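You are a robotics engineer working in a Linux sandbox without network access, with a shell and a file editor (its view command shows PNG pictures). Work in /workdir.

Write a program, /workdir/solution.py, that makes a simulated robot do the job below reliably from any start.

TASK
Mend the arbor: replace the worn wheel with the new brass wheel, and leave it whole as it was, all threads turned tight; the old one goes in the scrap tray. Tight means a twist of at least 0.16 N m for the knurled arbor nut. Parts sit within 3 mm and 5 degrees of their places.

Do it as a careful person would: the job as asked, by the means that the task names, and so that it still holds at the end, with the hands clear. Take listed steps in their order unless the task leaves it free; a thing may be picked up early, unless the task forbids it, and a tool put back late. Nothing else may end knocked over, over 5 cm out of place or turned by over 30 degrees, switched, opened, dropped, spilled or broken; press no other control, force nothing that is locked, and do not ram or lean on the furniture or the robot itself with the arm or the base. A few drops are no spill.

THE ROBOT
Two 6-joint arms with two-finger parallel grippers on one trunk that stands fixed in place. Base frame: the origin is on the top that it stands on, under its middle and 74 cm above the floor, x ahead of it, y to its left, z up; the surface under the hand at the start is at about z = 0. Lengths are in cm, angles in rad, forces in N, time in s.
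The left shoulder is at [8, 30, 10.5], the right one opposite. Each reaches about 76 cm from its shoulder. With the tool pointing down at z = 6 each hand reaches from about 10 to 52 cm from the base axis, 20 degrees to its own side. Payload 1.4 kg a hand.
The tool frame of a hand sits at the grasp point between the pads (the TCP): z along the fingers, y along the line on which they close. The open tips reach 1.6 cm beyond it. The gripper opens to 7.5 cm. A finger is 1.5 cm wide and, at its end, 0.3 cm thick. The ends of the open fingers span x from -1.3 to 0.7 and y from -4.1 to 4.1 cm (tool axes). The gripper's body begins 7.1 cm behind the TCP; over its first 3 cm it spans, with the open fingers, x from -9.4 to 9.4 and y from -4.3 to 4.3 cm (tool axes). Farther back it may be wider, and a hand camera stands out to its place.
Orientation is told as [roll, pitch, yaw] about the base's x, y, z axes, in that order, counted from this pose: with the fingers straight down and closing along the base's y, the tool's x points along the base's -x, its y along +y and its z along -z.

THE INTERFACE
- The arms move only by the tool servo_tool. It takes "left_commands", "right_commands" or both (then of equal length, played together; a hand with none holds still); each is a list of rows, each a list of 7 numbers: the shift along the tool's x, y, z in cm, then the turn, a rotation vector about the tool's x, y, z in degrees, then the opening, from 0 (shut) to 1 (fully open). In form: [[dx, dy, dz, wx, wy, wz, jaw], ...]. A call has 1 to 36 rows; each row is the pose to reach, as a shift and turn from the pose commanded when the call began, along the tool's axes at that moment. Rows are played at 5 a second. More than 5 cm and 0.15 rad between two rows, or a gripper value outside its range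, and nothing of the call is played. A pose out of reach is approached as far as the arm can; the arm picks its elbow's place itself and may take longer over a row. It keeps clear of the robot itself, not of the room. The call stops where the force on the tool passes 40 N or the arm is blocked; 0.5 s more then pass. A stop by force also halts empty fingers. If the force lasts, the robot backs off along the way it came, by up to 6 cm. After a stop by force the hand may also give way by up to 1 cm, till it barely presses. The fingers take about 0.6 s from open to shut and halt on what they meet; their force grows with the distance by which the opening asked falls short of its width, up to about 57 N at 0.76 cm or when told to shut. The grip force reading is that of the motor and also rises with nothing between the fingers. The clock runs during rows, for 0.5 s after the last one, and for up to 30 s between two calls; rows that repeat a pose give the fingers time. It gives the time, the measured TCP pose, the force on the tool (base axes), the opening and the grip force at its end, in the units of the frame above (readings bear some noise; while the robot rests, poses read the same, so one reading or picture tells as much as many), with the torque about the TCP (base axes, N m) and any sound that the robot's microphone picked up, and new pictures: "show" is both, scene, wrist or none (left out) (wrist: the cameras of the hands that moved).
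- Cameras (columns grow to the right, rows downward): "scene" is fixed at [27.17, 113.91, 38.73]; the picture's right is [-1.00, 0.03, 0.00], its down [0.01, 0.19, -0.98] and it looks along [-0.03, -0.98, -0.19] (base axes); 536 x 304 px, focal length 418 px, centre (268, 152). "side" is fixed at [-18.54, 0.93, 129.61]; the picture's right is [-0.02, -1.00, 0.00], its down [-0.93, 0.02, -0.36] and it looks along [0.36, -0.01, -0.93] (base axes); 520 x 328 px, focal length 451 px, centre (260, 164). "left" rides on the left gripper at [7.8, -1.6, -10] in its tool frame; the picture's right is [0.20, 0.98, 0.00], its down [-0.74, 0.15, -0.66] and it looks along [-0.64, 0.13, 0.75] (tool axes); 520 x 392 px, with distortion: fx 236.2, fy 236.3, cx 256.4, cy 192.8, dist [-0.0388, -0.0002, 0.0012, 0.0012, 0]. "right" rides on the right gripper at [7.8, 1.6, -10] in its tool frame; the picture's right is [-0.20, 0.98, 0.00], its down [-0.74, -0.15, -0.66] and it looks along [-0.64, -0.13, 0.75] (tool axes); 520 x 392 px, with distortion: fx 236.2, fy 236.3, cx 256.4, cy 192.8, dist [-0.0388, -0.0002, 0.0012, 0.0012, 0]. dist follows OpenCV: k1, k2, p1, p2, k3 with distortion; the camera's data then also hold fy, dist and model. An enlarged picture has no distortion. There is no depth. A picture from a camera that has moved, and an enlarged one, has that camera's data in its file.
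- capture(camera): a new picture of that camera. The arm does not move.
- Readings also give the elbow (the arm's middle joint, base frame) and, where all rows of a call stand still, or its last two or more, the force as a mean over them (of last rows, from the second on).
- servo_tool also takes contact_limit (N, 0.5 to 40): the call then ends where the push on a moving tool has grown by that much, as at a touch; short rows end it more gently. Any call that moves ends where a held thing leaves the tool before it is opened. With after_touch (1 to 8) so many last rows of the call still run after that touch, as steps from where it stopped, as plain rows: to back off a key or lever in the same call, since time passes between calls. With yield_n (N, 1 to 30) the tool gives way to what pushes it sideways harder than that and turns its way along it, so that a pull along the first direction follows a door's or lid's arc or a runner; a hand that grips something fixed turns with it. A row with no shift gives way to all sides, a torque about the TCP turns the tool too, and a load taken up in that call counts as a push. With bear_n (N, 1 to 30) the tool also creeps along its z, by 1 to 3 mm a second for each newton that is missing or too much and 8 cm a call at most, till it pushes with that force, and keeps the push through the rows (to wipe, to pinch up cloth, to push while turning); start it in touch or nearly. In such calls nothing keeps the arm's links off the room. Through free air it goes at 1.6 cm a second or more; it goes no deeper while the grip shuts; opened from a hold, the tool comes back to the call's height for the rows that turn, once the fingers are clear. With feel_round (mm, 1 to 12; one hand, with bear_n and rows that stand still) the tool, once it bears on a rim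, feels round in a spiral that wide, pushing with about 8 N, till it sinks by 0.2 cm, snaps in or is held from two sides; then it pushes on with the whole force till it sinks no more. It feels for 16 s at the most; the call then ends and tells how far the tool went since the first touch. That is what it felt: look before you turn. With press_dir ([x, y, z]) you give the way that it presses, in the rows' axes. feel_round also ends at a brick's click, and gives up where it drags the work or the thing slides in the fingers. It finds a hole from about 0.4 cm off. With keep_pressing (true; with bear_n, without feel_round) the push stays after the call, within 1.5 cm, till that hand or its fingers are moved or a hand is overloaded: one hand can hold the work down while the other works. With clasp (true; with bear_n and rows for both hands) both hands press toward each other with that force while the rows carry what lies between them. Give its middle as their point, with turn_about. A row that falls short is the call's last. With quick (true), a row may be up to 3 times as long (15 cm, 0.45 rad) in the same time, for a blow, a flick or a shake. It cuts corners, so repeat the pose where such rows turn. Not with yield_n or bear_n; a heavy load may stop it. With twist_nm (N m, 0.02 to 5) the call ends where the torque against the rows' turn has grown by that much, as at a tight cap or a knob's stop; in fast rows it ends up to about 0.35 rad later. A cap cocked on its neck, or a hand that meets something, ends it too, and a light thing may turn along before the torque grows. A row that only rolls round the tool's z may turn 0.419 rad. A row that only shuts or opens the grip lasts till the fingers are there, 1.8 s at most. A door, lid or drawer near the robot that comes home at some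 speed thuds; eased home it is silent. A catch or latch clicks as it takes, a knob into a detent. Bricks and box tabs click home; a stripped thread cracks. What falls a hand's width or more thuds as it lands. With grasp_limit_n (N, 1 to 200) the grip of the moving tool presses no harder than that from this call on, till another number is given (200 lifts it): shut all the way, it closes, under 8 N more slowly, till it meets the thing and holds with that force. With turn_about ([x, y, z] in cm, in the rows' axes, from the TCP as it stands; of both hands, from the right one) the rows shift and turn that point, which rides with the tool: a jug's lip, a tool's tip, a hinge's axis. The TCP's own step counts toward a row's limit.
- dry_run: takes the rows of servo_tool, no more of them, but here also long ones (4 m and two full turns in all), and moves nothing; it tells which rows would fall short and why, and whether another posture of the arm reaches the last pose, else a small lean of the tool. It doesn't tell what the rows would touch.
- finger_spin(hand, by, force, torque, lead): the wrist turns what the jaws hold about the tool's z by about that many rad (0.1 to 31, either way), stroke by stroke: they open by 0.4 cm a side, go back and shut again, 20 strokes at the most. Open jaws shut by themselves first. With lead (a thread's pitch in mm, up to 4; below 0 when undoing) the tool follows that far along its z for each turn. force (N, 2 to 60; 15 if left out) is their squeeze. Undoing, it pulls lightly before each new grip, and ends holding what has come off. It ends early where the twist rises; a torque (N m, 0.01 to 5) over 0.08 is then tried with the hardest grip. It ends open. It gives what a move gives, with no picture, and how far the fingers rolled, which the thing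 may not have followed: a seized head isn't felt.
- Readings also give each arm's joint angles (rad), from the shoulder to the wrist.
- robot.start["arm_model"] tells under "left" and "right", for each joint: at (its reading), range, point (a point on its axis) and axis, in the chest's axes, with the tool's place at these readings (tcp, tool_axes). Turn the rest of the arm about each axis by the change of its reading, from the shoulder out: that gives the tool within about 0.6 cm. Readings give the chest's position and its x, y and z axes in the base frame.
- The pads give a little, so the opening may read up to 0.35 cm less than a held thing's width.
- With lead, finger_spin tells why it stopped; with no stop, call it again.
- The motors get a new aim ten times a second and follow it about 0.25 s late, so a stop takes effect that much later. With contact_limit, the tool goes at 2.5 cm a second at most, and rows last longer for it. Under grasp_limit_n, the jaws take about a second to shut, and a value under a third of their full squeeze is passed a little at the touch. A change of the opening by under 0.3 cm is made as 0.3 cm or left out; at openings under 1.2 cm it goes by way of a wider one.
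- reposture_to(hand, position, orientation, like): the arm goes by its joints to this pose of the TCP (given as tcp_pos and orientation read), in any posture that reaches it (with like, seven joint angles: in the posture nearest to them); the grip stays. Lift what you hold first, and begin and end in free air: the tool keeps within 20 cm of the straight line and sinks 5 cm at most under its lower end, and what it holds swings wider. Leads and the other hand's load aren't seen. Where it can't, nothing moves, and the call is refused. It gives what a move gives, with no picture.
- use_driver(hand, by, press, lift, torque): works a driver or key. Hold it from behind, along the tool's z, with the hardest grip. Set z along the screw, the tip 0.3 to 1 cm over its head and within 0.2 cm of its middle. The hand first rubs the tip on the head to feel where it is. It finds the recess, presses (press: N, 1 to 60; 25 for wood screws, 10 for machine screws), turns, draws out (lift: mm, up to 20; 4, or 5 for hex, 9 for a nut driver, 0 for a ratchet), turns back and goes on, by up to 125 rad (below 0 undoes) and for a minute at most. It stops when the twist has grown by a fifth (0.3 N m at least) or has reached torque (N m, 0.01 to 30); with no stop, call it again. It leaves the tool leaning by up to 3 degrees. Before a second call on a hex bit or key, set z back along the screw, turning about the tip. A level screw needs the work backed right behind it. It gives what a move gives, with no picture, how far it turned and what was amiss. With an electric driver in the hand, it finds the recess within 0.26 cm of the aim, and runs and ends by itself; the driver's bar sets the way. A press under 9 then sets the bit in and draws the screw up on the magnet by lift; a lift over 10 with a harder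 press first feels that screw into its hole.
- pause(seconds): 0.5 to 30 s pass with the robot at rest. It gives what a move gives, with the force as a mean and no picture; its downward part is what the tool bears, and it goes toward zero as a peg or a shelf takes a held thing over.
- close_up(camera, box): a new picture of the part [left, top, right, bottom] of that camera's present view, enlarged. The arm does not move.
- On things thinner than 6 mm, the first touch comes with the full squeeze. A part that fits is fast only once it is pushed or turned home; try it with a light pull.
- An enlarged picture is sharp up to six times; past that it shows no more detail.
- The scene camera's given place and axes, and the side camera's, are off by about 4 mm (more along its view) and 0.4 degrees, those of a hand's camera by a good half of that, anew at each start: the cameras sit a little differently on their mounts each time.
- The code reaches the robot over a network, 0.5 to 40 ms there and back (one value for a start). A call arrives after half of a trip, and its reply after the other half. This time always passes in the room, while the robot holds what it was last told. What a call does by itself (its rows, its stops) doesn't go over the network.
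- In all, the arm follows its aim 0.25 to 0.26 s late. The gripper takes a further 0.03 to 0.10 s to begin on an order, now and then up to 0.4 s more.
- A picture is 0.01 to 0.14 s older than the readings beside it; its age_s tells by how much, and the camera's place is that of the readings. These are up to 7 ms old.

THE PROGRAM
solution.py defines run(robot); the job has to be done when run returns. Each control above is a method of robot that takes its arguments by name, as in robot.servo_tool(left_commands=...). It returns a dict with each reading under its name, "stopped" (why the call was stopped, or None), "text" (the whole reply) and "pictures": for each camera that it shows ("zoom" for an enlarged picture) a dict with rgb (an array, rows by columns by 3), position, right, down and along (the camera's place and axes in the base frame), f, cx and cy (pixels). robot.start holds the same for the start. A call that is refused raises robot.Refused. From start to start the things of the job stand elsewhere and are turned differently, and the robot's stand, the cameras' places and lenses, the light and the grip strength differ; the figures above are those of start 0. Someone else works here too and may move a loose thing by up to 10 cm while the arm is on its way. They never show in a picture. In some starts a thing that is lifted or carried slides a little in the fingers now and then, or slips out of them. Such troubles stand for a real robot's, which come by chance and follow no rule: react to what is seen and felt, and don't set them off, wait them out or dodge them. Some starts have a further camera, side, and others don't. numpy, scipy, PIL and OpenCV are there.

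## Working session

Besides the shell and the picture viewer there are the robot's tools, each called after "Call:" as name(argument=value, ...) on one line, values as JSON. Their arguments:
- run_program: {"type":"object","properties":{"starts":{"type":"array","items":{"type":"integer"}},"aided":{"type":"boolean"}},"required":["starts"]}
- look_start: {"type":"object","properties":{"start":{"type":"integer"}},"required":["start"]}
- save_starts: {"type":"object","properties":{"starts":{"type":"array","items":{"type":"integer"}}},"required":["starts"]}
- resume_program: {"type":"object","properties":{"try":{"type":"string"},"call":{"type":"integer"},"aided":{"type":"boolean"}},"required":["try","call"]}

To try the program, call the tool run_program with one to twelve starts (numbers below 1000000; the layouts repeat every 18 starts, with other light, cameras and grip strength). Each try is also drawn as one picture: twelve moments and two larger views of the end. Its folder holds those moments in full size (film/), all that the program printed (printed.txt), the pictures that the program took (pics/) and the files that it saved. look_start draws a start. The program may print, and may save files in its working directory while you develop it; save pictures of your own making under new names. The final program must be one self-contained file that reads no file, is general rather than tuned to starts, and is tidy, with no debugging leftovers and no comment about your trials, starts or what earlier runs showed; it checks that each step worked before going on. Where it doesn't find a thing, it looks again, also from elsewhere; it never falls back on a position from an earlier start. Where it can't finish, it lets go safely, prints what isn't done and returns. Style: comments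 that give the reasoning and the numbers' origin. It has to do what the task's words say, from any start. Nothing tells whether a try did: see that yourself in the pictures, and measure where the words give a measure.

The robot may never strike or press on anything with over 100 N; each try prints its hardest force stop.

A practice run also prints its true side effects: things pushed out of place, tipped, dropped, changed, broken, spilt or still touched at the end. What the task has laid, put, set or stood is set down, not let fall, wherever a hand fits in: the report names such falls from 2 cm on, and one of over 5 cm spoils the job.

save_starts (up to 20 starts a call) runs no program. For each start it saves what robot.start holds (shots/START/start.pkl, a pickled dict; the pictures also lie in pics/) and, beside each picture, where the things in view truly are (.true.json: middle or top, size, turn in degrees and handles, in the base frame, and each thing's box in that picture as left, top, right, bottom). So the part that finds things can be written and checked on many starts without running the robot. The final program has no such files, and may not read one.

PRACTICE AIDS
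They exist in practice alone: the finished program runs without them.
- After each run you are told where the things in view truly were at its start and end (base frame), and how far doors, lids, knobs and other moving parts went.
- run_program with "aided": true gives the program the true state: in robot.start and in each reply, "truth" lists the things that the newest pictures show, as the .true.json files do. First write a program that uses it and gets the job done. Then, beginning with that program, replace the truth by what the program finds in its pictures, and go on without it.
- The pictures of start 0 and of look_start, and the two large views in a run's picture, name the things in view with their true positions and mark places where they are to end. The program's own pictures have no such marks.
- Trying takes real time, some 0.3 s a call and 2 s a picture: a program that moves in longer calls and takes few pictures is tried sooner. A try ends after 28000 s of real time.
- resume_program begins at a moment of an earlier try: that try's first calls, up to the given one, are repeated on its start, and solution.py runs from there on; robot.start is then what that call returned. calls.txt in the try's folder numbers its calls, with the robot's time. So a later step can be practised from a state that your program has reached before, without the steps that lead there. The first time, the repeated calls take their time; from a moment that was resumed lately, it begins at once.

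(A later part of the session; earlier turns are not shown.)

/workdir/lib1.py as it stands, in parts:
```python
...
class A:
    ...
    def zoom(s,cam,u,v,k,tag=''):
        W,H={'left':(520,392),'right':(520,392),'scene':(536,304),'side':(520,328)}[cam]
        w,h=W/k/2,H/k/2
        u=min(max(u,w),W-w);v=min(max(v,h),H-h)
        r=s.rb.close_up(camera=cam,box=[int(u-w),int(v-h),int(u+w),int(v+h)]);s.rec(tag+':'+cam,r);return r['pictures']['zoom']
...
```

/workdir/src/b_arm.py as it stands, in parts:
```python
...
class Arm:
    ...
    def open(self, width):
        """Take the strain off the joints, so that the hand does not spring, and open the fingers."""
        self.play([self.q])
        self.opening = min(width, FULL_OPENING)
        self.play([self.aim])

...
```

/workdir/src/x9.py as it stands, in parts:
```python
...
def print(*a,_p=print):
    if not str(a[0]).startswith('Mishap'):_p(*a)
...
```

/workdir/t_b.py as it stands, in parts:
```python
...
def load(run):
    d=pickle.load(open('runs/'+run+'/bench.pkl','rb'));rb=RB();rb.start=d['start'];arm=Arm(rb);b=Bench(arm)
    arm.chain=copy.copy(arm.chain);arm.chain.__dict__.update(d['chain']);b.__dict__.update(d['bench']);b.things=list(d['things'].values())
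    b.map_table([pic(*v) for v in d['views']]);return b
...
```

View /workdir/view/a.png

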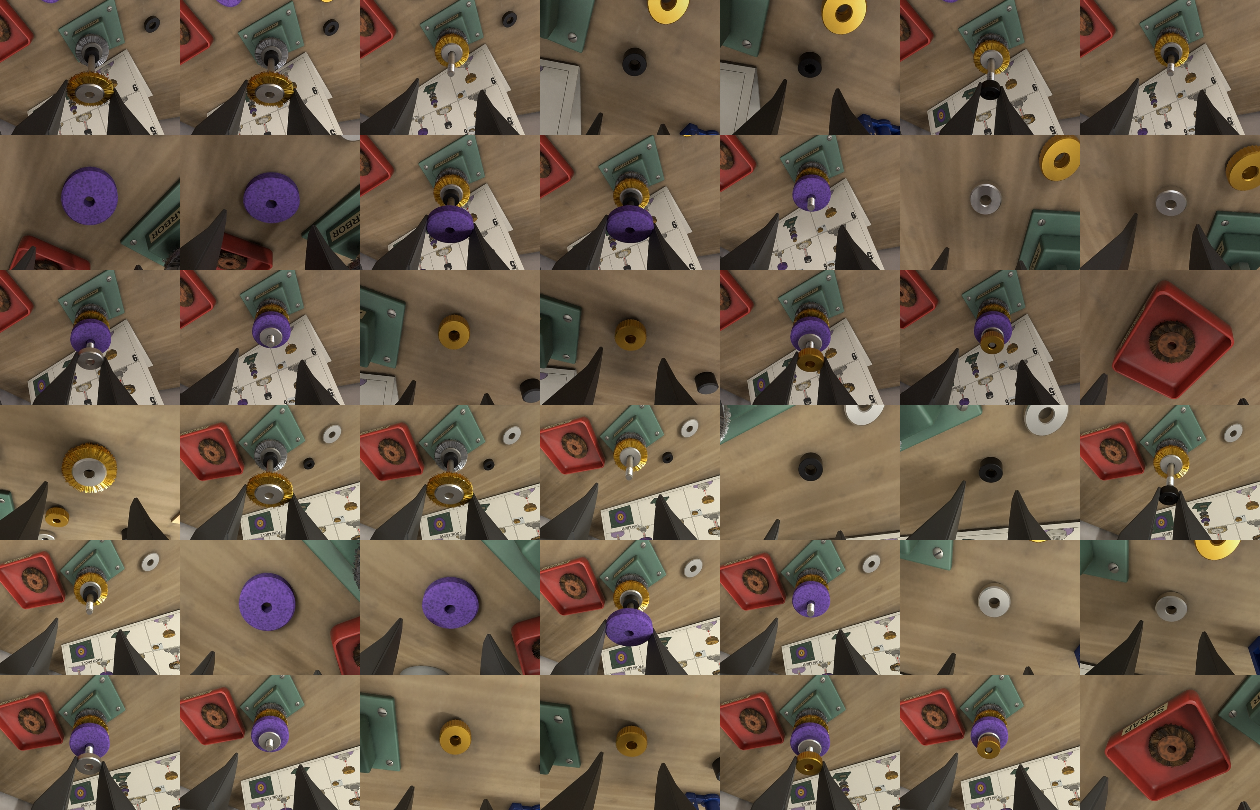

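View /workdir/view/b.png

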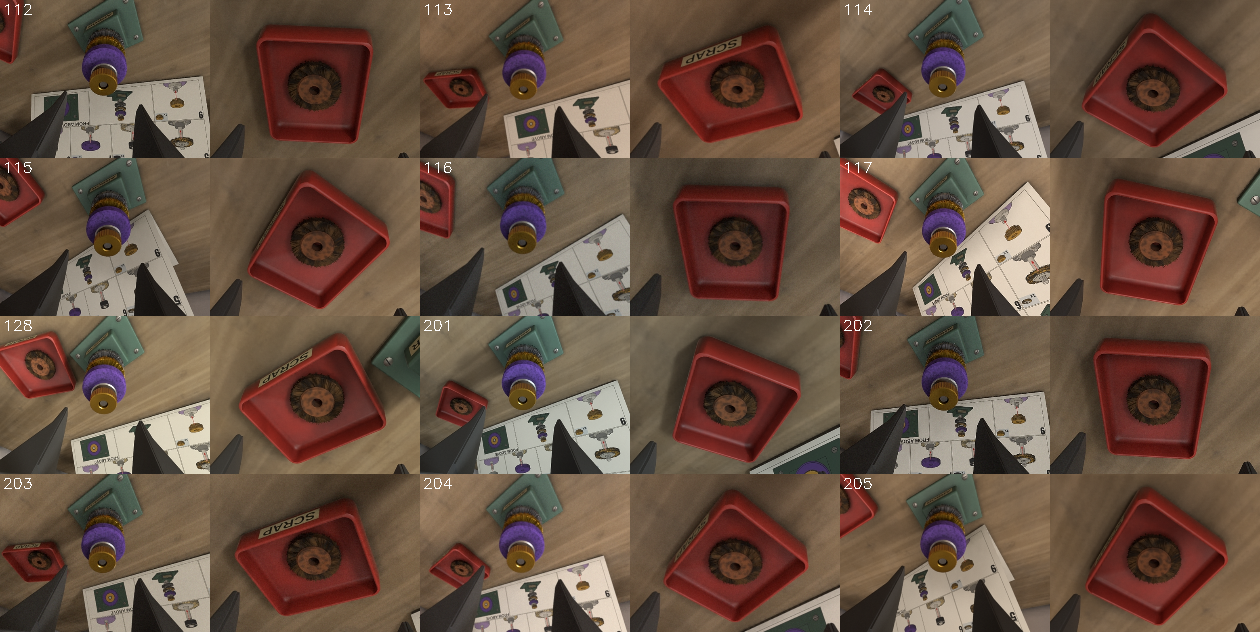

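Call:
run_program(starts=[208,209,210,211,212,213,214,215,216,217])

```text
start 208: the program ran to its end; ended at 1091 s after 617 calls; force stops 0; side effects: none; picture: runs/038_start208/film.png
truly, at the start (base frame, cm): arbor flange middle [31.5, 10.0, 5.5], turned -90.0 degrees; steel wire wheel middle [31.5, 10.0, 6.5], turned -90.0 degrees; arbor spacer middle [31.5, 10.0, 7.7], turned -90.0 degrees; brass wheel middle [39.4, 19.4, 0.6], turned 93.0 degrees; arbor spacer middle [31.5, 10.0, 10.1], turned -90.0 degrees; stripping disc middle [31.5, 10.0, 11.4], turned -90.0 degrees; arbor flange middle [31.5, 10.0, 12.5], turned -90.0 degrees; knurled arbor nut middle [31.5, 10.0, 13.8], turned -90.0 degrees; worn wheel middle [31.5, 10.0, 8.9], turned -90.0 degrees; scrap top [31.2, -6.3, 0.4], turned -118.0 degrees; pedal body middle [40.5, 35.5, 3.9], turned -90.0 degrees; pedal dust cap middle [32.5, 33.2, 1.1], turned -90.0 degrees; knurled axle nut middle [32.5, 39.5, 0.6], turned -90.0 degrees; small green bearing middle [26.0, 39.5, 1.7], turned -90.0 degrees; large red bearing middle [26.0, 45.0, 1.7], turned -90.0 degrees; pedal reflector middle [26.0, 50.6, 3.7], turned -90.0 degrees
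truly, at the end (base frame, cm): arbor flange middle [31.5, 10.0, 5.5], turned -90.0 degrees; steel wire wheel middle [31.5, 10.0, 6.5], turned -90.0 degrees; arbor spacer middle [31.5, 10.0, 7.7], turned -90.0 degrees; brass wheel middle [31.5, 10.0, 8.9], turned 57.0 degrees; arbor spacer middle [31.5, 10.0, 10.1], turned -88.0 degrees; stripping disc middle [31.5, 10.0, 11.4], turned -88.0 degrees; arbor flange middle [31.5, 10.0, 12.5], turned -105.0 degrees; knurled arbor nut middle [31.5, 10.0, 13.8], turned -170.0 degrees; worn wheel middle [30.7, -6.0, 1.0], turned -65.0 degrees; scrap top [31.2, -6.3, 0.4], turned -118.0 degrees; pedal dust cap middle [32.5, 33.2, 1.1], turned -90.0 degrees; pedal body middle [41.1, 35.9, 3.9], turned -79.0 degrees; small green bearing middle [26.0, 39.5, 1.7], turned -90.0 degrees; knurled axle nut middle [32.5, 39.5, 0.6], turned -90.0 degrees; large red bearing middle [26.0, 45.0, 1.7], turned -90.0 degrees; pedal reflector middle [26.0, 50.6, 3.7], turned -90.0 degrees
Mishap: stopped in row 5 (left hand): the held thing left the tool; the commanded pose is now the measured one
Mishap: stopped in row 8 (left hand): the held thing left the tool; the commanded pose is now the measured one
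Mishap: stopped in row 7 (left hand): the held thing left the tool; the commanded pose is now the measured one
The nut took a twist of 0.54 N m.
The arbor is mended and the worn wheel is in the scrap tray.

start 209: the program ran to its end; ended at 921 s after 499 calls; force stops 0; side effects: none; picture: runs/038_start209/film.png
truly, at the start (base frame, cm): steel wire wheel middle [31.5, 10.0, 6.5], turned -90.0 degrees; brass wheel middle [40.0, 1.1, 0.6], turned -4.0 degrees; stripping disc middle [31.5, 10.0, 11.4], turned -90.0 degrees; arbor flange middle [31.5, 10.0, 12.5], turned -90.0 degrees; knurled arbor nut middle [31.5, 10.0, 13.8], turned -90.0 degrees; worn wheel middle [31.5, 10.0, 8.9], turned -90.0 degrees; scrap top [21.1, -7.2, 0.4], turned -66.0 degrees; pedal body middle [40.5, 35.5, 3.9], turned -90.0 degrees; pedal dust cap middle [32.5, 33.2, 1.1], turned -90.0 degrees; knurled axle nut middle [32.5, 39.5, 0.6], turned -90.0 degrees; small green bearing middle [26.0, 39.5, 1.7], turned -90.0 degrees; large red bearing middle [26.0, 45.0, 1.7], turned -90.0 degrees; pedal reflector middle [26.0, 50.6, 3.7], turned -90.0 degrees; pedal reflector middle [26.0, 54.2, 3.7], turned -90.0 degrees; scrap tray middle [21.1, -7.2, 1.4], turned -66.0 degrees; arbor leaflet middle [59.0, -4.7, 13.3], turned -99.0 degrees
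truly, at the end (base frame, cm): steel wire wheel middle [31.5, 10.0, 6.5], turned -90.0 degrees; brass wheel middle [31.5, 10.0, 8.9], turned -47.0 degrees; stripping disc middle [31.5, 10.0, 11.4], turned -86.0 degrees; arbor flange middle [31.5, 10.0, 12.5], turned 74.0 degrees; knurled arbor nut middle [31.5, 10.0, 13.8], turned 29.0 degrees; worn wheel middle [21.0, -6.9, 1.0], turned -165.0 degrees; scrap top [21.1, -7.2, 0.4], turned -66.0 degrees; pedal dust cap middle [32.5, 33.2, 1.1], turned -90.0 degrees; pedal body middle [40.5, 35.5, 3.9], turned -90.0 degrees; small green bearing middle [26.0, 39.5, 1.7], turned -90.0 degrees; knurled axle nut middle [32.5, 39.5, 0.6], turned -90.0 degrees; pedal reflector middle [26.0, 50.6, 3.7], turned -90.0 degrees; pedal reflector middle [26.0, 54.2, 3.7], turned -90.0 degrees; scrap tray middle [21.1, -7.2, 1.4], turned -66.0 degrees; arbor leaflet middle [59.0, -4.7, 13.3], turned -99.0 degrees; pedal reflector middle [26.0, 57.8, 3.7], turned -90.0 degrees
The nut took a twist of 0.60 N m.
The arbor is mended and the worn wheel is in the scrap tray.

start 210: the program ran to its end; ended at 899 s after 494 calls; force stops 0; side effects: none; picture: runs/038_start210/film.png
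truly, at the start (base frame, cm): steel wire wheel middle [26.5, 5.0, 6.5], turned -90.0 degrees; brass wheel middle [20.8, 17.1, 0.6], turned -137.0 degrees; stripping disc middle [26.5, 5.0, 11.4], turned -90.0 degrees; arbor flange middle [26.5, 5.0, 12.5], turned -90.0 degrees; knurled arbor nut middle [26.5, 5.0, 13.8], turned -90.0 degrees; worn wheel middle [26.5, 5.0, 8.9], turned -90.0 degrees; scrap top [26.3, -9.9, 0.4], turned -71.0 degrees; pedal body middle [35.5, 30.5, 3.9], turned -90.0 degrees; pedal dust cap middle [27.5, 28.2, 1.1], turned -90.0 degrees; large red bearing middle [21.0, 40.0, 1.7], turned -90.0 degrees; pedal reflector middle [21.0, 45.6, 3.7], turned -90.0 degrees; scrap tray middle [26.3, -9.9, 1.4], turned -71.0 degrees; pedal leaflet middle [57.4, 51.0, 13.3], turned -90.0 degrees; pedal reflector middle [21.0, 49.2, 3.7], turned -90.0 degrees; arbor leaflet middle [46.1, 0.6, 13.3], turned -89.0 degrees; pedal parts board middle [21.0, 51.0, 1.2], turned -90.0 degrees
truly, at the end (base frame, cm): steel wire wheel middle [26.5, 5.0, 6.5], turned -90.0 degrees; brass wheel middle [26.5, 5.0, 8.9], turned 165.0 degrees; stripping disc middle [26.5, 5.0, 11.4], turned -91.0 degrees; knurled arbor nut middle [26.5, 5.0, 13.8], turned 33.0 degrees; worn wheel middle [26.4, -9.5, 1.0], turned -161.0 degrees; scrap top [26.3, -9.9, 0.4], turned -71.0 degrees; pedal body middle [35.5, 30.5, 3.9], turned -90.0 degrees; pedal dust cap middle [27.5, 28.2, 1.1], turned -90.0 degrees; large red bearing middle [21.0, 40.0, 1.7], turned -90.0 degrees; pedal reflector middle [21.0, 45.6, 3.7], turned -90.0 degrees; scrap tray middle [26.3, -9.9, 1.4], turned -71.0 degrees; pedal reflector middle [21.0, 49.2, 3.7], turned -90.0 degrees; pedal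 reflector middle [21.0, 52.8, 3.7], turned -90.0 degrees; arbor leaflet middle [46.1, 0.6, 13.3], turned -89.0 degrees; pedal parts board middle [21.0, 51.0, 1.2], turned -90.0 degrees; pedal reflector middle [21.0, 56.4, 3.7], turned -90.0 degrees
The nut took a twist of 0.48 N m.
The arbor is mended and the worn wheel is in the scrap tray.

start 211: the program ran to its end; ended at 922 s after 510 calls; force stops 0; side effects: none; picture: runs/038_start211/film.png
truly, at the start (base frame, cm): steel wire wheel middle [26.5, 5.0, 6.5], turned -90.0 degrees; brass wheel middle [17.4, 13.6, 0.6], turned 24.0 degrees; stripping disc middle [26.5, 5.0, 11.4], turned -90.0 degrees; arbor flange middle [26.5, 5.0, 12.5], turned -90.0 degrees; knurled arbor nut middle [26.5, 5.0, 13.8], turned -90.0 degrees; worn wheel middle [26.5, 5.0, 8.9], turned -90.0 degrees; scrap top [23.5, -8.2, 0.4], turned -99.0 degrees; pedal body middle [35.5, 30.5, 3.9], turned -90.0 degrees; pedal dust cap middle [27.5, 28.2, 1.1], turned -90.0 degrees; knurled axle nut middle [27.5, 34.5, 0.6], turned -90.0 degrees; small green bearing middle [21.0, 34.5, 1.7], turned -90.0 degrees; large red bearing middle [21.0, 40.0, 1.7], turned -90.0 degrees; pedal reflector middle [21.0, 45.6, 3.7], turned -90.0 degrees; pedal leaflet middle [57.4, 51.0, 13.3], turned -90.0 degrees; pedal reflector middle [21.0, 49.2, 3.7], turned -90.0 degrees; scrap tray middle [23.5, -8.2, 1.4], turned -99.0 degrees
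truly, at the end (base frame, cm): steel wire wheel middle [26.5, 5.0, 6.5], turned -90.0 degrees; brass wheel middle [26.5, 5.0, 8.9], turned 88.0 degrees; stripping disc middle [26.5, 5.0, 11.4], turned -87.0 degrees; arbor flange middle [26.5, 5.0, 12.5], turned -89.0 degrees; knurled arbor nut middle [26.5, 5.0, 13.8], turned 35.0 degrees; worn wheel middle [23.3, -7.8, 1.0], turned -44.0 degrees; scrap top [23.5, -8.2, 0.4], turned -99.0 degrees; pedal body middle [35.5, 30.5, 3.9], turned -90.0 degrees; pedal dust cap middle [27.5, 28.2, 1.1], turned -90.0 degrees; knurled axle nut middle [27.5, 34.5, 0.6], turned -90.0 degrees; small green bearing middle [21.0, 34.5, 1.7], turned -90.0 degrees; large red bearing middle [21.0, 40.0, 1.7], turned -90.0 degrees; pedal reflector middle [21.0, 45.6, 3.7], turned -90.0 degrees; pedal reflector middle [21.0, 49.2, 3.7], turned -90.0 degrees; scrap tray middle [23.5, -8.2, 1.4], turned -99.0 degrees; pedal reflector middle [21.0, 52.8, 3.7], turned -90.0 degrees
The nut took a twist of 0.46 N m.
The arbor is mended and the worn wheel is in the scrap tray.

start 212: the program ran to its end; ended at 907 s after 490 calls; force stops 0; side effects: none; picture: runs/038_start212/film.png
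truly, at the start (base frame, cm): steel wire wheel middle [26.5, 5.0, 6.5], turned -90.0 degrees; brass wheel middle [31.8, 17.3, 0.6], turned -120.0 degrees; stripping disc middle [26.5, 5.0, 11.4], turned -90.0 degrees; knurled arbor nut middle [26.5, 5.0, 13.8], turned -90.0 degrees; worn wheel middle [26.5, 5.0, 8.9], turned -90.0 degrees; scrap top [30.2, -9.6, 0.4], turned -107.0 degrees; pedal body middle [35.5, 30.5, 3.9], turned -90.0 degrees; pedal dust cap middle [27.5, 28.2, 1.1], turned -90.0 degrees; large red bearing middle [21.0, 40.0, 1.7], turned -90.0 degrees; scrap tray middle [30.2, -9.6, 1.4], turned -107.0 degrees; arbor leaflet middle [51.3, -6.8, 13.3], turned -89.0 degrees; pedal reflector middle [21.0, 45.6, 3.7], turned -90.0 degrees; pedal leaflet middle [57.4, 51.0, 13.3], turned -90.0 degrees; pedal reflector middle [21.0, 49.2, 3.7], turned -90.0 degrees; pedal parts board middle [21.0, 51.0, 1.2], turned -90.0 degrees; pedal reflector middle [21.0, 52.8, 3.7], turned -90.0 degrees
truly, at the end (base frame, cm): steel wire wheel middle [26.5, 5.0, 6.5], turned -90.0 degrees; brass wheel middle [26.5, 5.0, 8.9], turned -147.0 degrees; stripping disc middle [26.5, 5.0, 11.4], turned -18.0 degrees; arbor flange middle [26.5, 5.0, 12.5], turned -93.0 degrees; knurled arbor nut middle [26.5, 5.0, 13.8], turned 28.0 degrees; worn wheel middle [29.9, -9.4, 1.0], turned -37.0 degrees; scrap top [30.2, -9.6, 0.4], turned -107.0 degrees; pedal body middle [35.5, 30.5, 3.9], turned -90.0 degrees; pedal dust cap middle [27.5, 28.2, 1.1], turned -90.0 degrees; large red bearing middle [21.0, 40.0, 1.7], turned -90.0 degrees; scrap tray middle [30.2, -9.6, 1.4], turned -107.0 degrees; arbor leaflet middle [51.3, -6.8, 13.3], turned -89.0 degrees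; pedal reflector middle [21.0, 45.6, 3.7], turned -90.0 degrees; pedal reflector middle [21.0, 49.2, 3.7], turned -90.0 degrees; pedal reflector middle [21.0, 52.8, 3.7], turned -90.0 degrees; pedal parts board middle [21.0, 51.0, 1.2], turned -90.0 degrees
The nut took a twist of 0.52 N m.
The arbor is mended and the worn wheel is in the scrap tray.

start 213: the program ran to its end; ended at 896 s after 483 calls; force stops 0; side effects: none; picture: runs/038_start213/film.png
truly, at the start (base frame, cm): steel wire wheel middle [31.5, 10.0, 6.5], turned -90.0 degrees; arbor spacer middle [31.5, 10.0, 7.7], turned -90.0 degrees; brass wheel middle [22.8, 22.5, 0.6], turned -6.0 degrees; stripping disc middle [31.5, 10.0, 11.4], turned -90.0 degrees; arbor flange middle [31.5, 10.0, 12.5], turned -90.0 degrees; knurled arbor nut middle [31.5, 10.0, 13.8], turned -90.0 degrees; worn wheel middle [31.5, 10.0, 8.9], turned -90.0 degrees; scrap top [32.0, -5.2, 0.4], turned -106.0 degrees; pedal body middle [40.5, 35.5, 3.9], turned -90.0 degrees; pedal dust cap middle [32.5, 33.2, 1.1], turned -90.0 degrees; knurled axle nut middle [32.5, 39.5, 0.6], turned -90.0 degrees; small green bearing middle [26.0, 39.5, 1.7], turned -90.0 degrees; large red bearing middle [26.0, 45.0, 1.7], turned -90.0 degrees; pedal reflector middle [26.0, 50.6, 3.7], turned -90.0 degrees; scrap tray middle [32.0, -5.2, 1.4], turned -106.0 degrees; arbor leaflet middle [56.1, 5.9, 13.3], turned -76.0 degrees
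truly, at the end (base frame, cm): steel wire wheel middle [31.5, 10.0, 6.5], turned -90.0 degrees; arbor spacer middle [31.5, 10.0, 7.7], turned -90.0 degrees; brass wheel middle [31.5, 10.0, 8.9], turned -61.0 degrees; stripping disc middle [31.5, 10.0, 11.4], turned -83.0 degrees; arbor flange middle [31.5, 10.0, 12.5], turned -86.0 degrees; knurled arbor nut middle [31.5, 10.0, 13.8], turned 26.0 degrees; worn wheel middle [31.4, -5.0, 1.0], turned -46.0 degrees; scrap top [32.0, -5.2, 0.4], turned -106.0 degrees; pedal dust cap middle [32.5, 33.2, 1.1], turned -90.0 degrees; pedal body middle [40.5, 35.5, 3.9], turned -90.0 degrees; knurled axle nut middle [32.5, 39.5, 0.6], turned -90.0 degrees; large red bearing middle [26.0, 45.0, 1.7], turned -90.0 degrees; pedal reflector middle [26.0, 50.6, 3.7], turned -90.0 degrees; scrap tray middle [32.0, -5.2, 1.4], turned -106.0 degrees; pedal parts board middle [26.0, 56.0, 1.2], turned -90.0 degrees; arbor leaflet middle [56.1, 5.9, 13.3], turned -76.0 degrees
The nut took a twist of 0.51 N m.
The arbor is mended and the worn wheel is in the scrap tray.

start 214: the program ran to its end; ended at 936 s after 488 calls; force stops 0; side effects: none; picture: runs/038_start214/film.png
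truly, at the start (base frame, cm): steel wire wheel middle [26.5, 5.0, 6.5], turned -90.0 degrees; brass wheel middle [35.5, 8.4, 0.6], turned -8.0 degrees; stripping disc middle [26.5, 5.0, 11.4], turned -90.0 degrees; arbor flange middle [26.5, 5.0, 12.5], turned -90.0 degrees; knurled arbor nut middle [26.5, 5.0, 13.8], turned -90.0 degrees; worn wheel middle [26.5, 5.0, 8.9], turned -90.0 degrees; scrap top [20.5, -9.7, 0.4], turned -116.0 degrees; pedal body middle [35.5, 30.5, 3.9], turned -90.0 degrees; pedal dust cap middle [27.5, 28.2, 1.1], turned -90.0 degrees; knurled axle nut middle [27.5, 34.5, 0.6], turned -90.0 degrees; small green bearing middle [21.0, 34.5, 1.7], turned -90.0 degrees; pedal leaflet middle [57.4, 51.0, 13.3], turned -90.0 degrees; arbor leaflet middle [51.5, 3.0, 13.3], turned -89.0 degrees; scrap tray middle [20.5, -9.7, 1.4], turned -116.0 degrees; pedal parts board middle [21.0, 51.0, 1.2], turned -90.0 degrees; pedal reflector middle [21.0, 52.8, 3.7], turned -90.0 degrees
truly, at the end (base frame, cm): steel wire wheel middle [26.5, 5.0, 6.5], turned -90.0 degrees; brass wheel middle [26.5, 5.0, 8.9], turned -126.0 degrees; stripping disc middle [26.5, 5.0, 11.4], turned -100.0 degrees; knurled arbor nut middle [26.5, 5.0, 13.8], turned 49.0 degrees; worn wheel middle [20.3, -9.2, 1.0], turned -94.0 degrees; scrap top [20.5, -9.7, 0.4], turned -116.0 degrees; pedal body middle [35.5, 30.5, 3.9], turned -90.0 degrees; pedal dust cap middle [27.5, 28.2, 1.1], turned -90.0 degrees; knurled axle nut middle [27.5, 34.5, 0.6], turned -90.0 degrees; small green bearing middle [21.0, 34.5, 1.7], turned -90.0 degrees; scrap tray middle [20.5, -9.7, 1.4], turned -116.0 degrees; pedal reflector middle [21.0, 52.8, 3.7], turned -90.0 degrees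; pedal parts board middle [21.0, 51.0, 1.2], turned -90.0 degrees; pedal reflector middle [21.0, 56.4, 3.7], turned -90.0 degrees; arbor leaflet middle [51.5, 3.0, 13.3], turned -89.0 degrees; pedal leaflet middle [57.4, 51.0, 13.3], turned -90.0 degrees
The nut took a twist of 0.60 N m.
The arbor is mended and the worn wheel is in the scrap tray.

start 215: the program ran to its end; ended at 947 s after 518 calls; force stops 0; side effects: none; picture: runs/038_start215/film.png
truly, at the start (base frame, cm): steel wire wheel middle [31.5, 10.0, 6.5], turned -90.0 degrees; brass wheel middle [37.1, 1.1, 0.6], turned -127.0 degrees; stripping disc middle [31.5, 10.0, 11.4], turned -90.0 degrees; arbor flange middle [31.5, 10.0, 12.5], turned -90.0 degrees; knurled arbor nut middle [31.5, 10.0, 13.8], turned -90.0 degrees; worn wheel middle [31.5, 10.0, 8.9], turned -90.0 degrees; scrap top [22.3, -9.8, 0.4], turned -90.0 degrees; pedal body middle [40.5, 35.5, 3.9], turned -90.0 degrees; pedal dust cap middle [32.5, 33.2, 1.1], turned -90.0 degrees; knurled axle nut middle [32.5, 39.5, 0.6], turned -90.0 degrees; small green bearing middle [26.0, 39.5, 1.7], turned -90.0 degrees; large red bearing middle [26.0, 45.0, 1.7], turned -90.0 degrees; scrap tray middle [22.3, -9.8, 1.4], turned -90.0 degrees; arbor leaflet middle [59.0, -4.4, 13.3], turned -81.0 degrees; pedal parts board middle [26.0, 56.0, 1.2], turned -90.0 degrees; pedal leaflet middle [62.4, 56.0, 13.3], turned -90.0 degrees
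truly, at the end (base frame, cm): steel wire wheel middle [31.5, 10.0, 6.5], turned -90.0 degrees; brass wheel middle [31.5, 10.0, 8.9], turned -154.0 degrees; stripping disc middle [31.5, 10.0, 11.4], turned -86.0 degrees; arbor flange middle [31.5, 10.0, 12.5], turned -86.0 degrees; knurled arbor nut middle [31.5, 10.0, 13.8], turned 46.0 degrees; worn wheel middle [22.2, -9.3, 1.0], turned -174.0 degrees; scrap top [22.3, -9.8, 0.4], turned -90.0 degrees; pedal dust cap middle [32.5, 33.2, 1.1], turned -90.0 degrees; pedal body middle [40.5, 35.5, 3.9], turned -90.0 degrees; small green bearing middle [26.0, 39.5, 1.7], turned -90.0 degrees; knurled axle nut middle [32.5, 39.5, 0.6], turned -90.0 degrees; large red bearing middle [26.0, 45.0, 1.7], turned -90.0 degrees; scrap tray middle [22.3, -9.8, 1.4], turned -90.0 degrees; arbor leaflet middle [59.0, -4.4, 13.3], turned -81.0 degrees; pedal parts board middle [26.0, 56.0, 1.2], turned -90.0 degrees; pedal leaflet middle [62.4, 56.0, 13.3], turned -90.0 degrees
Mishap: stopped in row 4 (left hand): the held thing left the tool; the commanded pose is now the measured one
Mishap: stopped in row 1 (left hand): the held thing left the tool; the commanded pose is now the measured one
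The nut took a twist of 0.46 N m.
The arbor is mended and the worn wheel is in the scrap tray.

start 216: the program ran to its end; ended at 920 s after 489 calls; force stops 0; side effects: none; picture: runs/038_start216/film.png
truly, at the start (base frame, cm): steel wire wheel middle [26.5, 5.0, 6.5], turned -90.0 degrees; brass wheel middle [26.8, 19.8, 0.6], turned 10.0 degrees; stripping disc middle [26.5, 5.0, 11.4], turned -90.0 degrees; arbor flange middle [26.5, 5.0, 12.5], turned -90.0 degrees; knurled arbor nut middle [26.5, 5.0, 13.8], turned -90.0 degrees; worn wheel middle [26.5, 5.0, 8.9], turned -90.0 degrees; scrap top [31.8, -14.0, 0.4], turned -107.0 degrees; pedal body middle [35.5, 30.5, 3.9], turned -90.0 degrees; pedal dust cap middle [27.5, 28.2, 1.1], turned -90.0 degrees; knurled axle nut middle [27.5, 34.5, 0.6], turned -90.0 degrees; scrap tray middle [31.8, -14.0, 1.4], turned -107.0 degrees; small green bearing middle [21.0, 34.5, 1.7], turned -90.0 degrees; large red bearing middle [21.0, 40.0, 1.7], turned -90.0 degrees; pedal reflector middle [21.0, 45.6, 3.7], turned -90.0 degrees; pedal leaflet middle [57.4, 51.0, 13.3], turned -90.0 degrees; pedal reflector middle [21.0, 49.2, 3.7], turned -90.0 degrees
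truly, at the end (base frame, cm): steel wire wheel middle [26.5, 5.0, 6.5], turned -90.0 degrees; brass wheel middle [26.5, 5.0, 8.9], turned -31.0 degrees; stripping disc middle [26.5, 5.0, 11.4], turned -88.0 degrees; arbor flange middle [26.5, 5.0, 12.5], turned -88.0 degrees; knurled arbor nut middle [26.5, 5.0, 13.8], turned 13.0 degrees; worn wheel middle [31.4, -13.6, 1.0], turned -83.0 degrees; scrap top [31.8, -14.0, 0.4], turned -107.0 degrees; pedal body middle [35.5, 30.5, 3.9], turned -90.0 degrees; pedal dust cap middle [27.5, 28.2, 1.1], turned -90.0 degrees; scrap tray middle [31.8, -14.0, 1.4], turned -107.0 degrees; knurled axle nut middle [27.5, 34.5, 0.6], turned -90.0 degrees; small green bearing middle [21.0, 34.5, 1.7], turned -90.0 degrees; large red bearing middle [21.0, 40.0, 1.7], turned -90.0 degrees; pedal reflector middle [21.0, 45.6, 3.7], turned -90.0 degrees; pedal reflector middle [21.0, 49.2, 3.7], turned -90.0 degrees; pedal reflector middle [21.0, 52.8, 3.7], turned -90.0 degrees
The nut took a twist of 0.57 N m.
The arbor is mended and the worn wheel is in the scrap tray.

start 217: the program ran to its end; ended at 962 s after 527 calls; force stops 0; side effects: none; picture: runs/038_start217/film.png
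truly, at the start (base frame, cm): steel wire wheel middle [26.5, 5.0, 6.5], turned -90.0 degrees; brass wheel middle [26.5, 19.4, 0.6], turned -34.0 degrees; stripping disc middle [26.5, 5.0, 11.4], turned -90.0 degrees; arbor flange middle [26.5, 5.0, 12.5], turned -90.0 degrees; knurled arbor nut middle [26.5, 5.0, 13.8], turned -90.0 degrees; worn wheel middle [26.5, 5.0, 8.9], turned -90.0 degrees; scrap top [24.9, -9.5, 0.4], turned -86.0 degrees; pedal body middle [35.5, 30.5, 3.9], turned -90.0 degrees; pedal dust cap middle [27.5, 28.2, 1.1], turned -90.0 degrees; knurled axle nut middle [27.5, 34.5, 0.6], turned -90.0 degrees; small green bearing middle [21.0, 34.5, 1.7], turned -90.0 degrees; large red bearing middle [21.0, 40.0, 1.7], turned -90.0 degrees; pedal reflector middle [21.0, 45.6, 3.7], turned -90.0 degrees; scrap tray middle [24.9, -9.5, 1.4], turned -86.0 degrees; pedal leaflet middle [57.4, 51.0, 13.3], turned -90.0 degrees; pedal reflector middle [21.0, 49.2, 3.7], turned -90.0 degrees
truly, at the end (base frame, cm): steel wire wheel middle [26.5, 5.0, 6.5], turned -90.0 degrees; brass wheel middle [26.5, 5.0, 8.9], turned -59.0 degrees; stripping disc middle [26.5, 5.0, 11.4], turned -106.0 degrees; arbor flange middle [26.5, 5.0, 12.5], turned -128.0 degrees; knurled arbor nut middle [26.5, 5.0, 13.8], turned 11.0 degrees; worn wheel middle [24.6, -9.2, 1.0], turned -44.0 degrees; scrap top [24.9, -9.5, 0.4], turned -86.0 degrees; pedal body middle [35.5, 30.5, 3.9], turned -90.0 degrees; pedal dust cap middle [27.5, 28.2, 1.1], turned -90.0 degrees; knurled axle nut middle [27.5, 34.5, 0.6], turned -90.0 degrees; small green bearing middle [21.0, 34.5, 1.7], turned -90.0 degrees; large red bearing middle [21.0, 40.0, 1.7], turned -90.0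 degrees; pedal reflector middle [21.0, 45.6, 3.7], turned -90.0 degrees; scrap tray middle [24.9, -9.5, 1.4], turned -86.0 degrees; pedal reflector middle [21.0, 49.2, 3.7], turned -90.0 degrees; pedal reflector middle [21.0, 52.8, 3.7], turned -90.0 degrees
The nut took a twist of 0.48 N m.
The arbor is mended and the worn wheel is in the scrap tray.
```

```bash
cd /workdir && python3 - <<'E'
import glob,cv2,numpy as np,json
ims=[]
for d in sorted(glob.glob('runs/038_start*')):
    f=sorted(glob.glob(d+'/pics/*zoom*.png'))[-2:]
    im=np.hstack([cv2.resize(cv2.imread(x),(160,120)) for x in f]);cv2.putText(im,d[-3:],(2,14),0,.5,(255,255,255));ims.append(im)
ims+=[ims[0]*0]*2
cv2.imwrite('view/b.png',np.vstack([np.hstack(ims[k:k+4]) for k in range(0,12,4)]))
o=[]
for x in sorted(glob.glob('runs/038_start208/pics/*zoom.json')):
    j=json.load(open(x));p=np.array(j['position'])
    if p[2]<24 and np.hypot(p[0]-40.5,p[1]-35.5)<27:
        print(x[-13:-10],p.round(0),end='; ')
        im=cv2.resize(cv2.imread(x[:-4]+'png'),(213,160));cv2.putText(im,x[-13:-10],(2,14),0,.5,(255,255,255));o.append(im)
o+=[o[0]*0]*(-len(o)%6)
cv2.imwrite('view/a.png',np.vstack([np.hstack(o[k:k+6]) for k in range(0,len(o),6)]))
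E
grep reposture runs/038_start208/calls.txt
```

```text
208 [29. 25. 18.]; 215 [27. 27. 12.]; 217 [27. 27.  8.]; 265 [20. 18. 20.]; 362 [23. 25. 21.]; 422 [29. 18. 19.]; 424 [29. 18. 14.]; 456 [23. 25. 19.]; 458 [23. 25. 14.]; 566 [20. 21. 19.]; 568 [19. 21. 14.]; 137 292.5 s reposture_to
250 467.9 s reposture_to
342 607.8 s reposture_to
600 1071.8 s reposture_to
```

View /workdir/view/b.png

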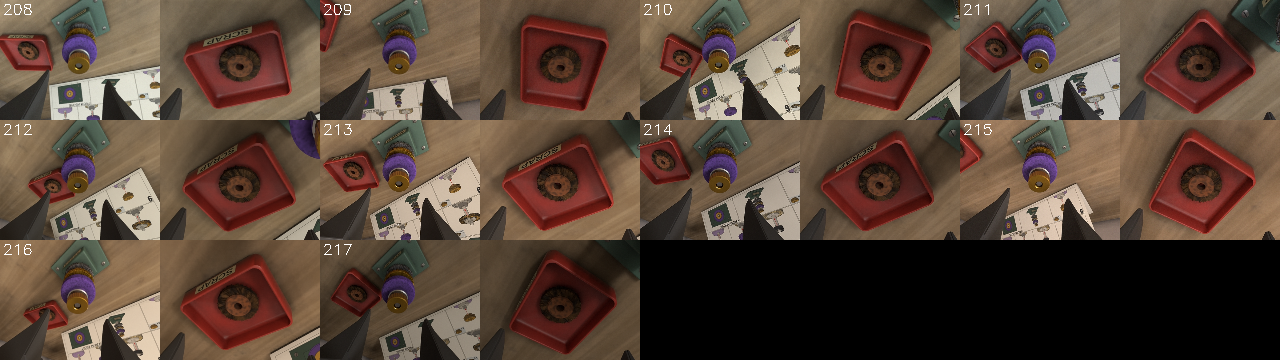

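View /workdir/view/a.png

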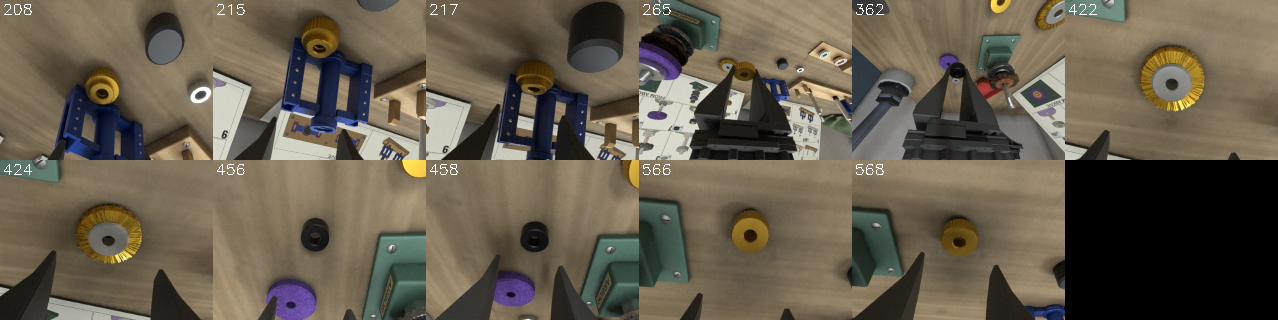

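```bash
cd /workdir && cmp solution.py runs/038_start208/solution.py && cmp solution.py runs/037_start112/solution.py && echo "final file = tested file"; grep -c Mishap runs/03[78]_*/printed.txt | grep -v ':0'; grep -h twist runs/03[78]_*/printed.txt | sort | sed -n '1p;$p'
```

```text
final file = tested file
runs/037_start114/printed.txt:1
runs/038_start208/printed.txt:3
runs/038_start215/printed.txt:2
The nut took a twist of 0.46 N m.
The nut took a twist of 0.60 N m.
```

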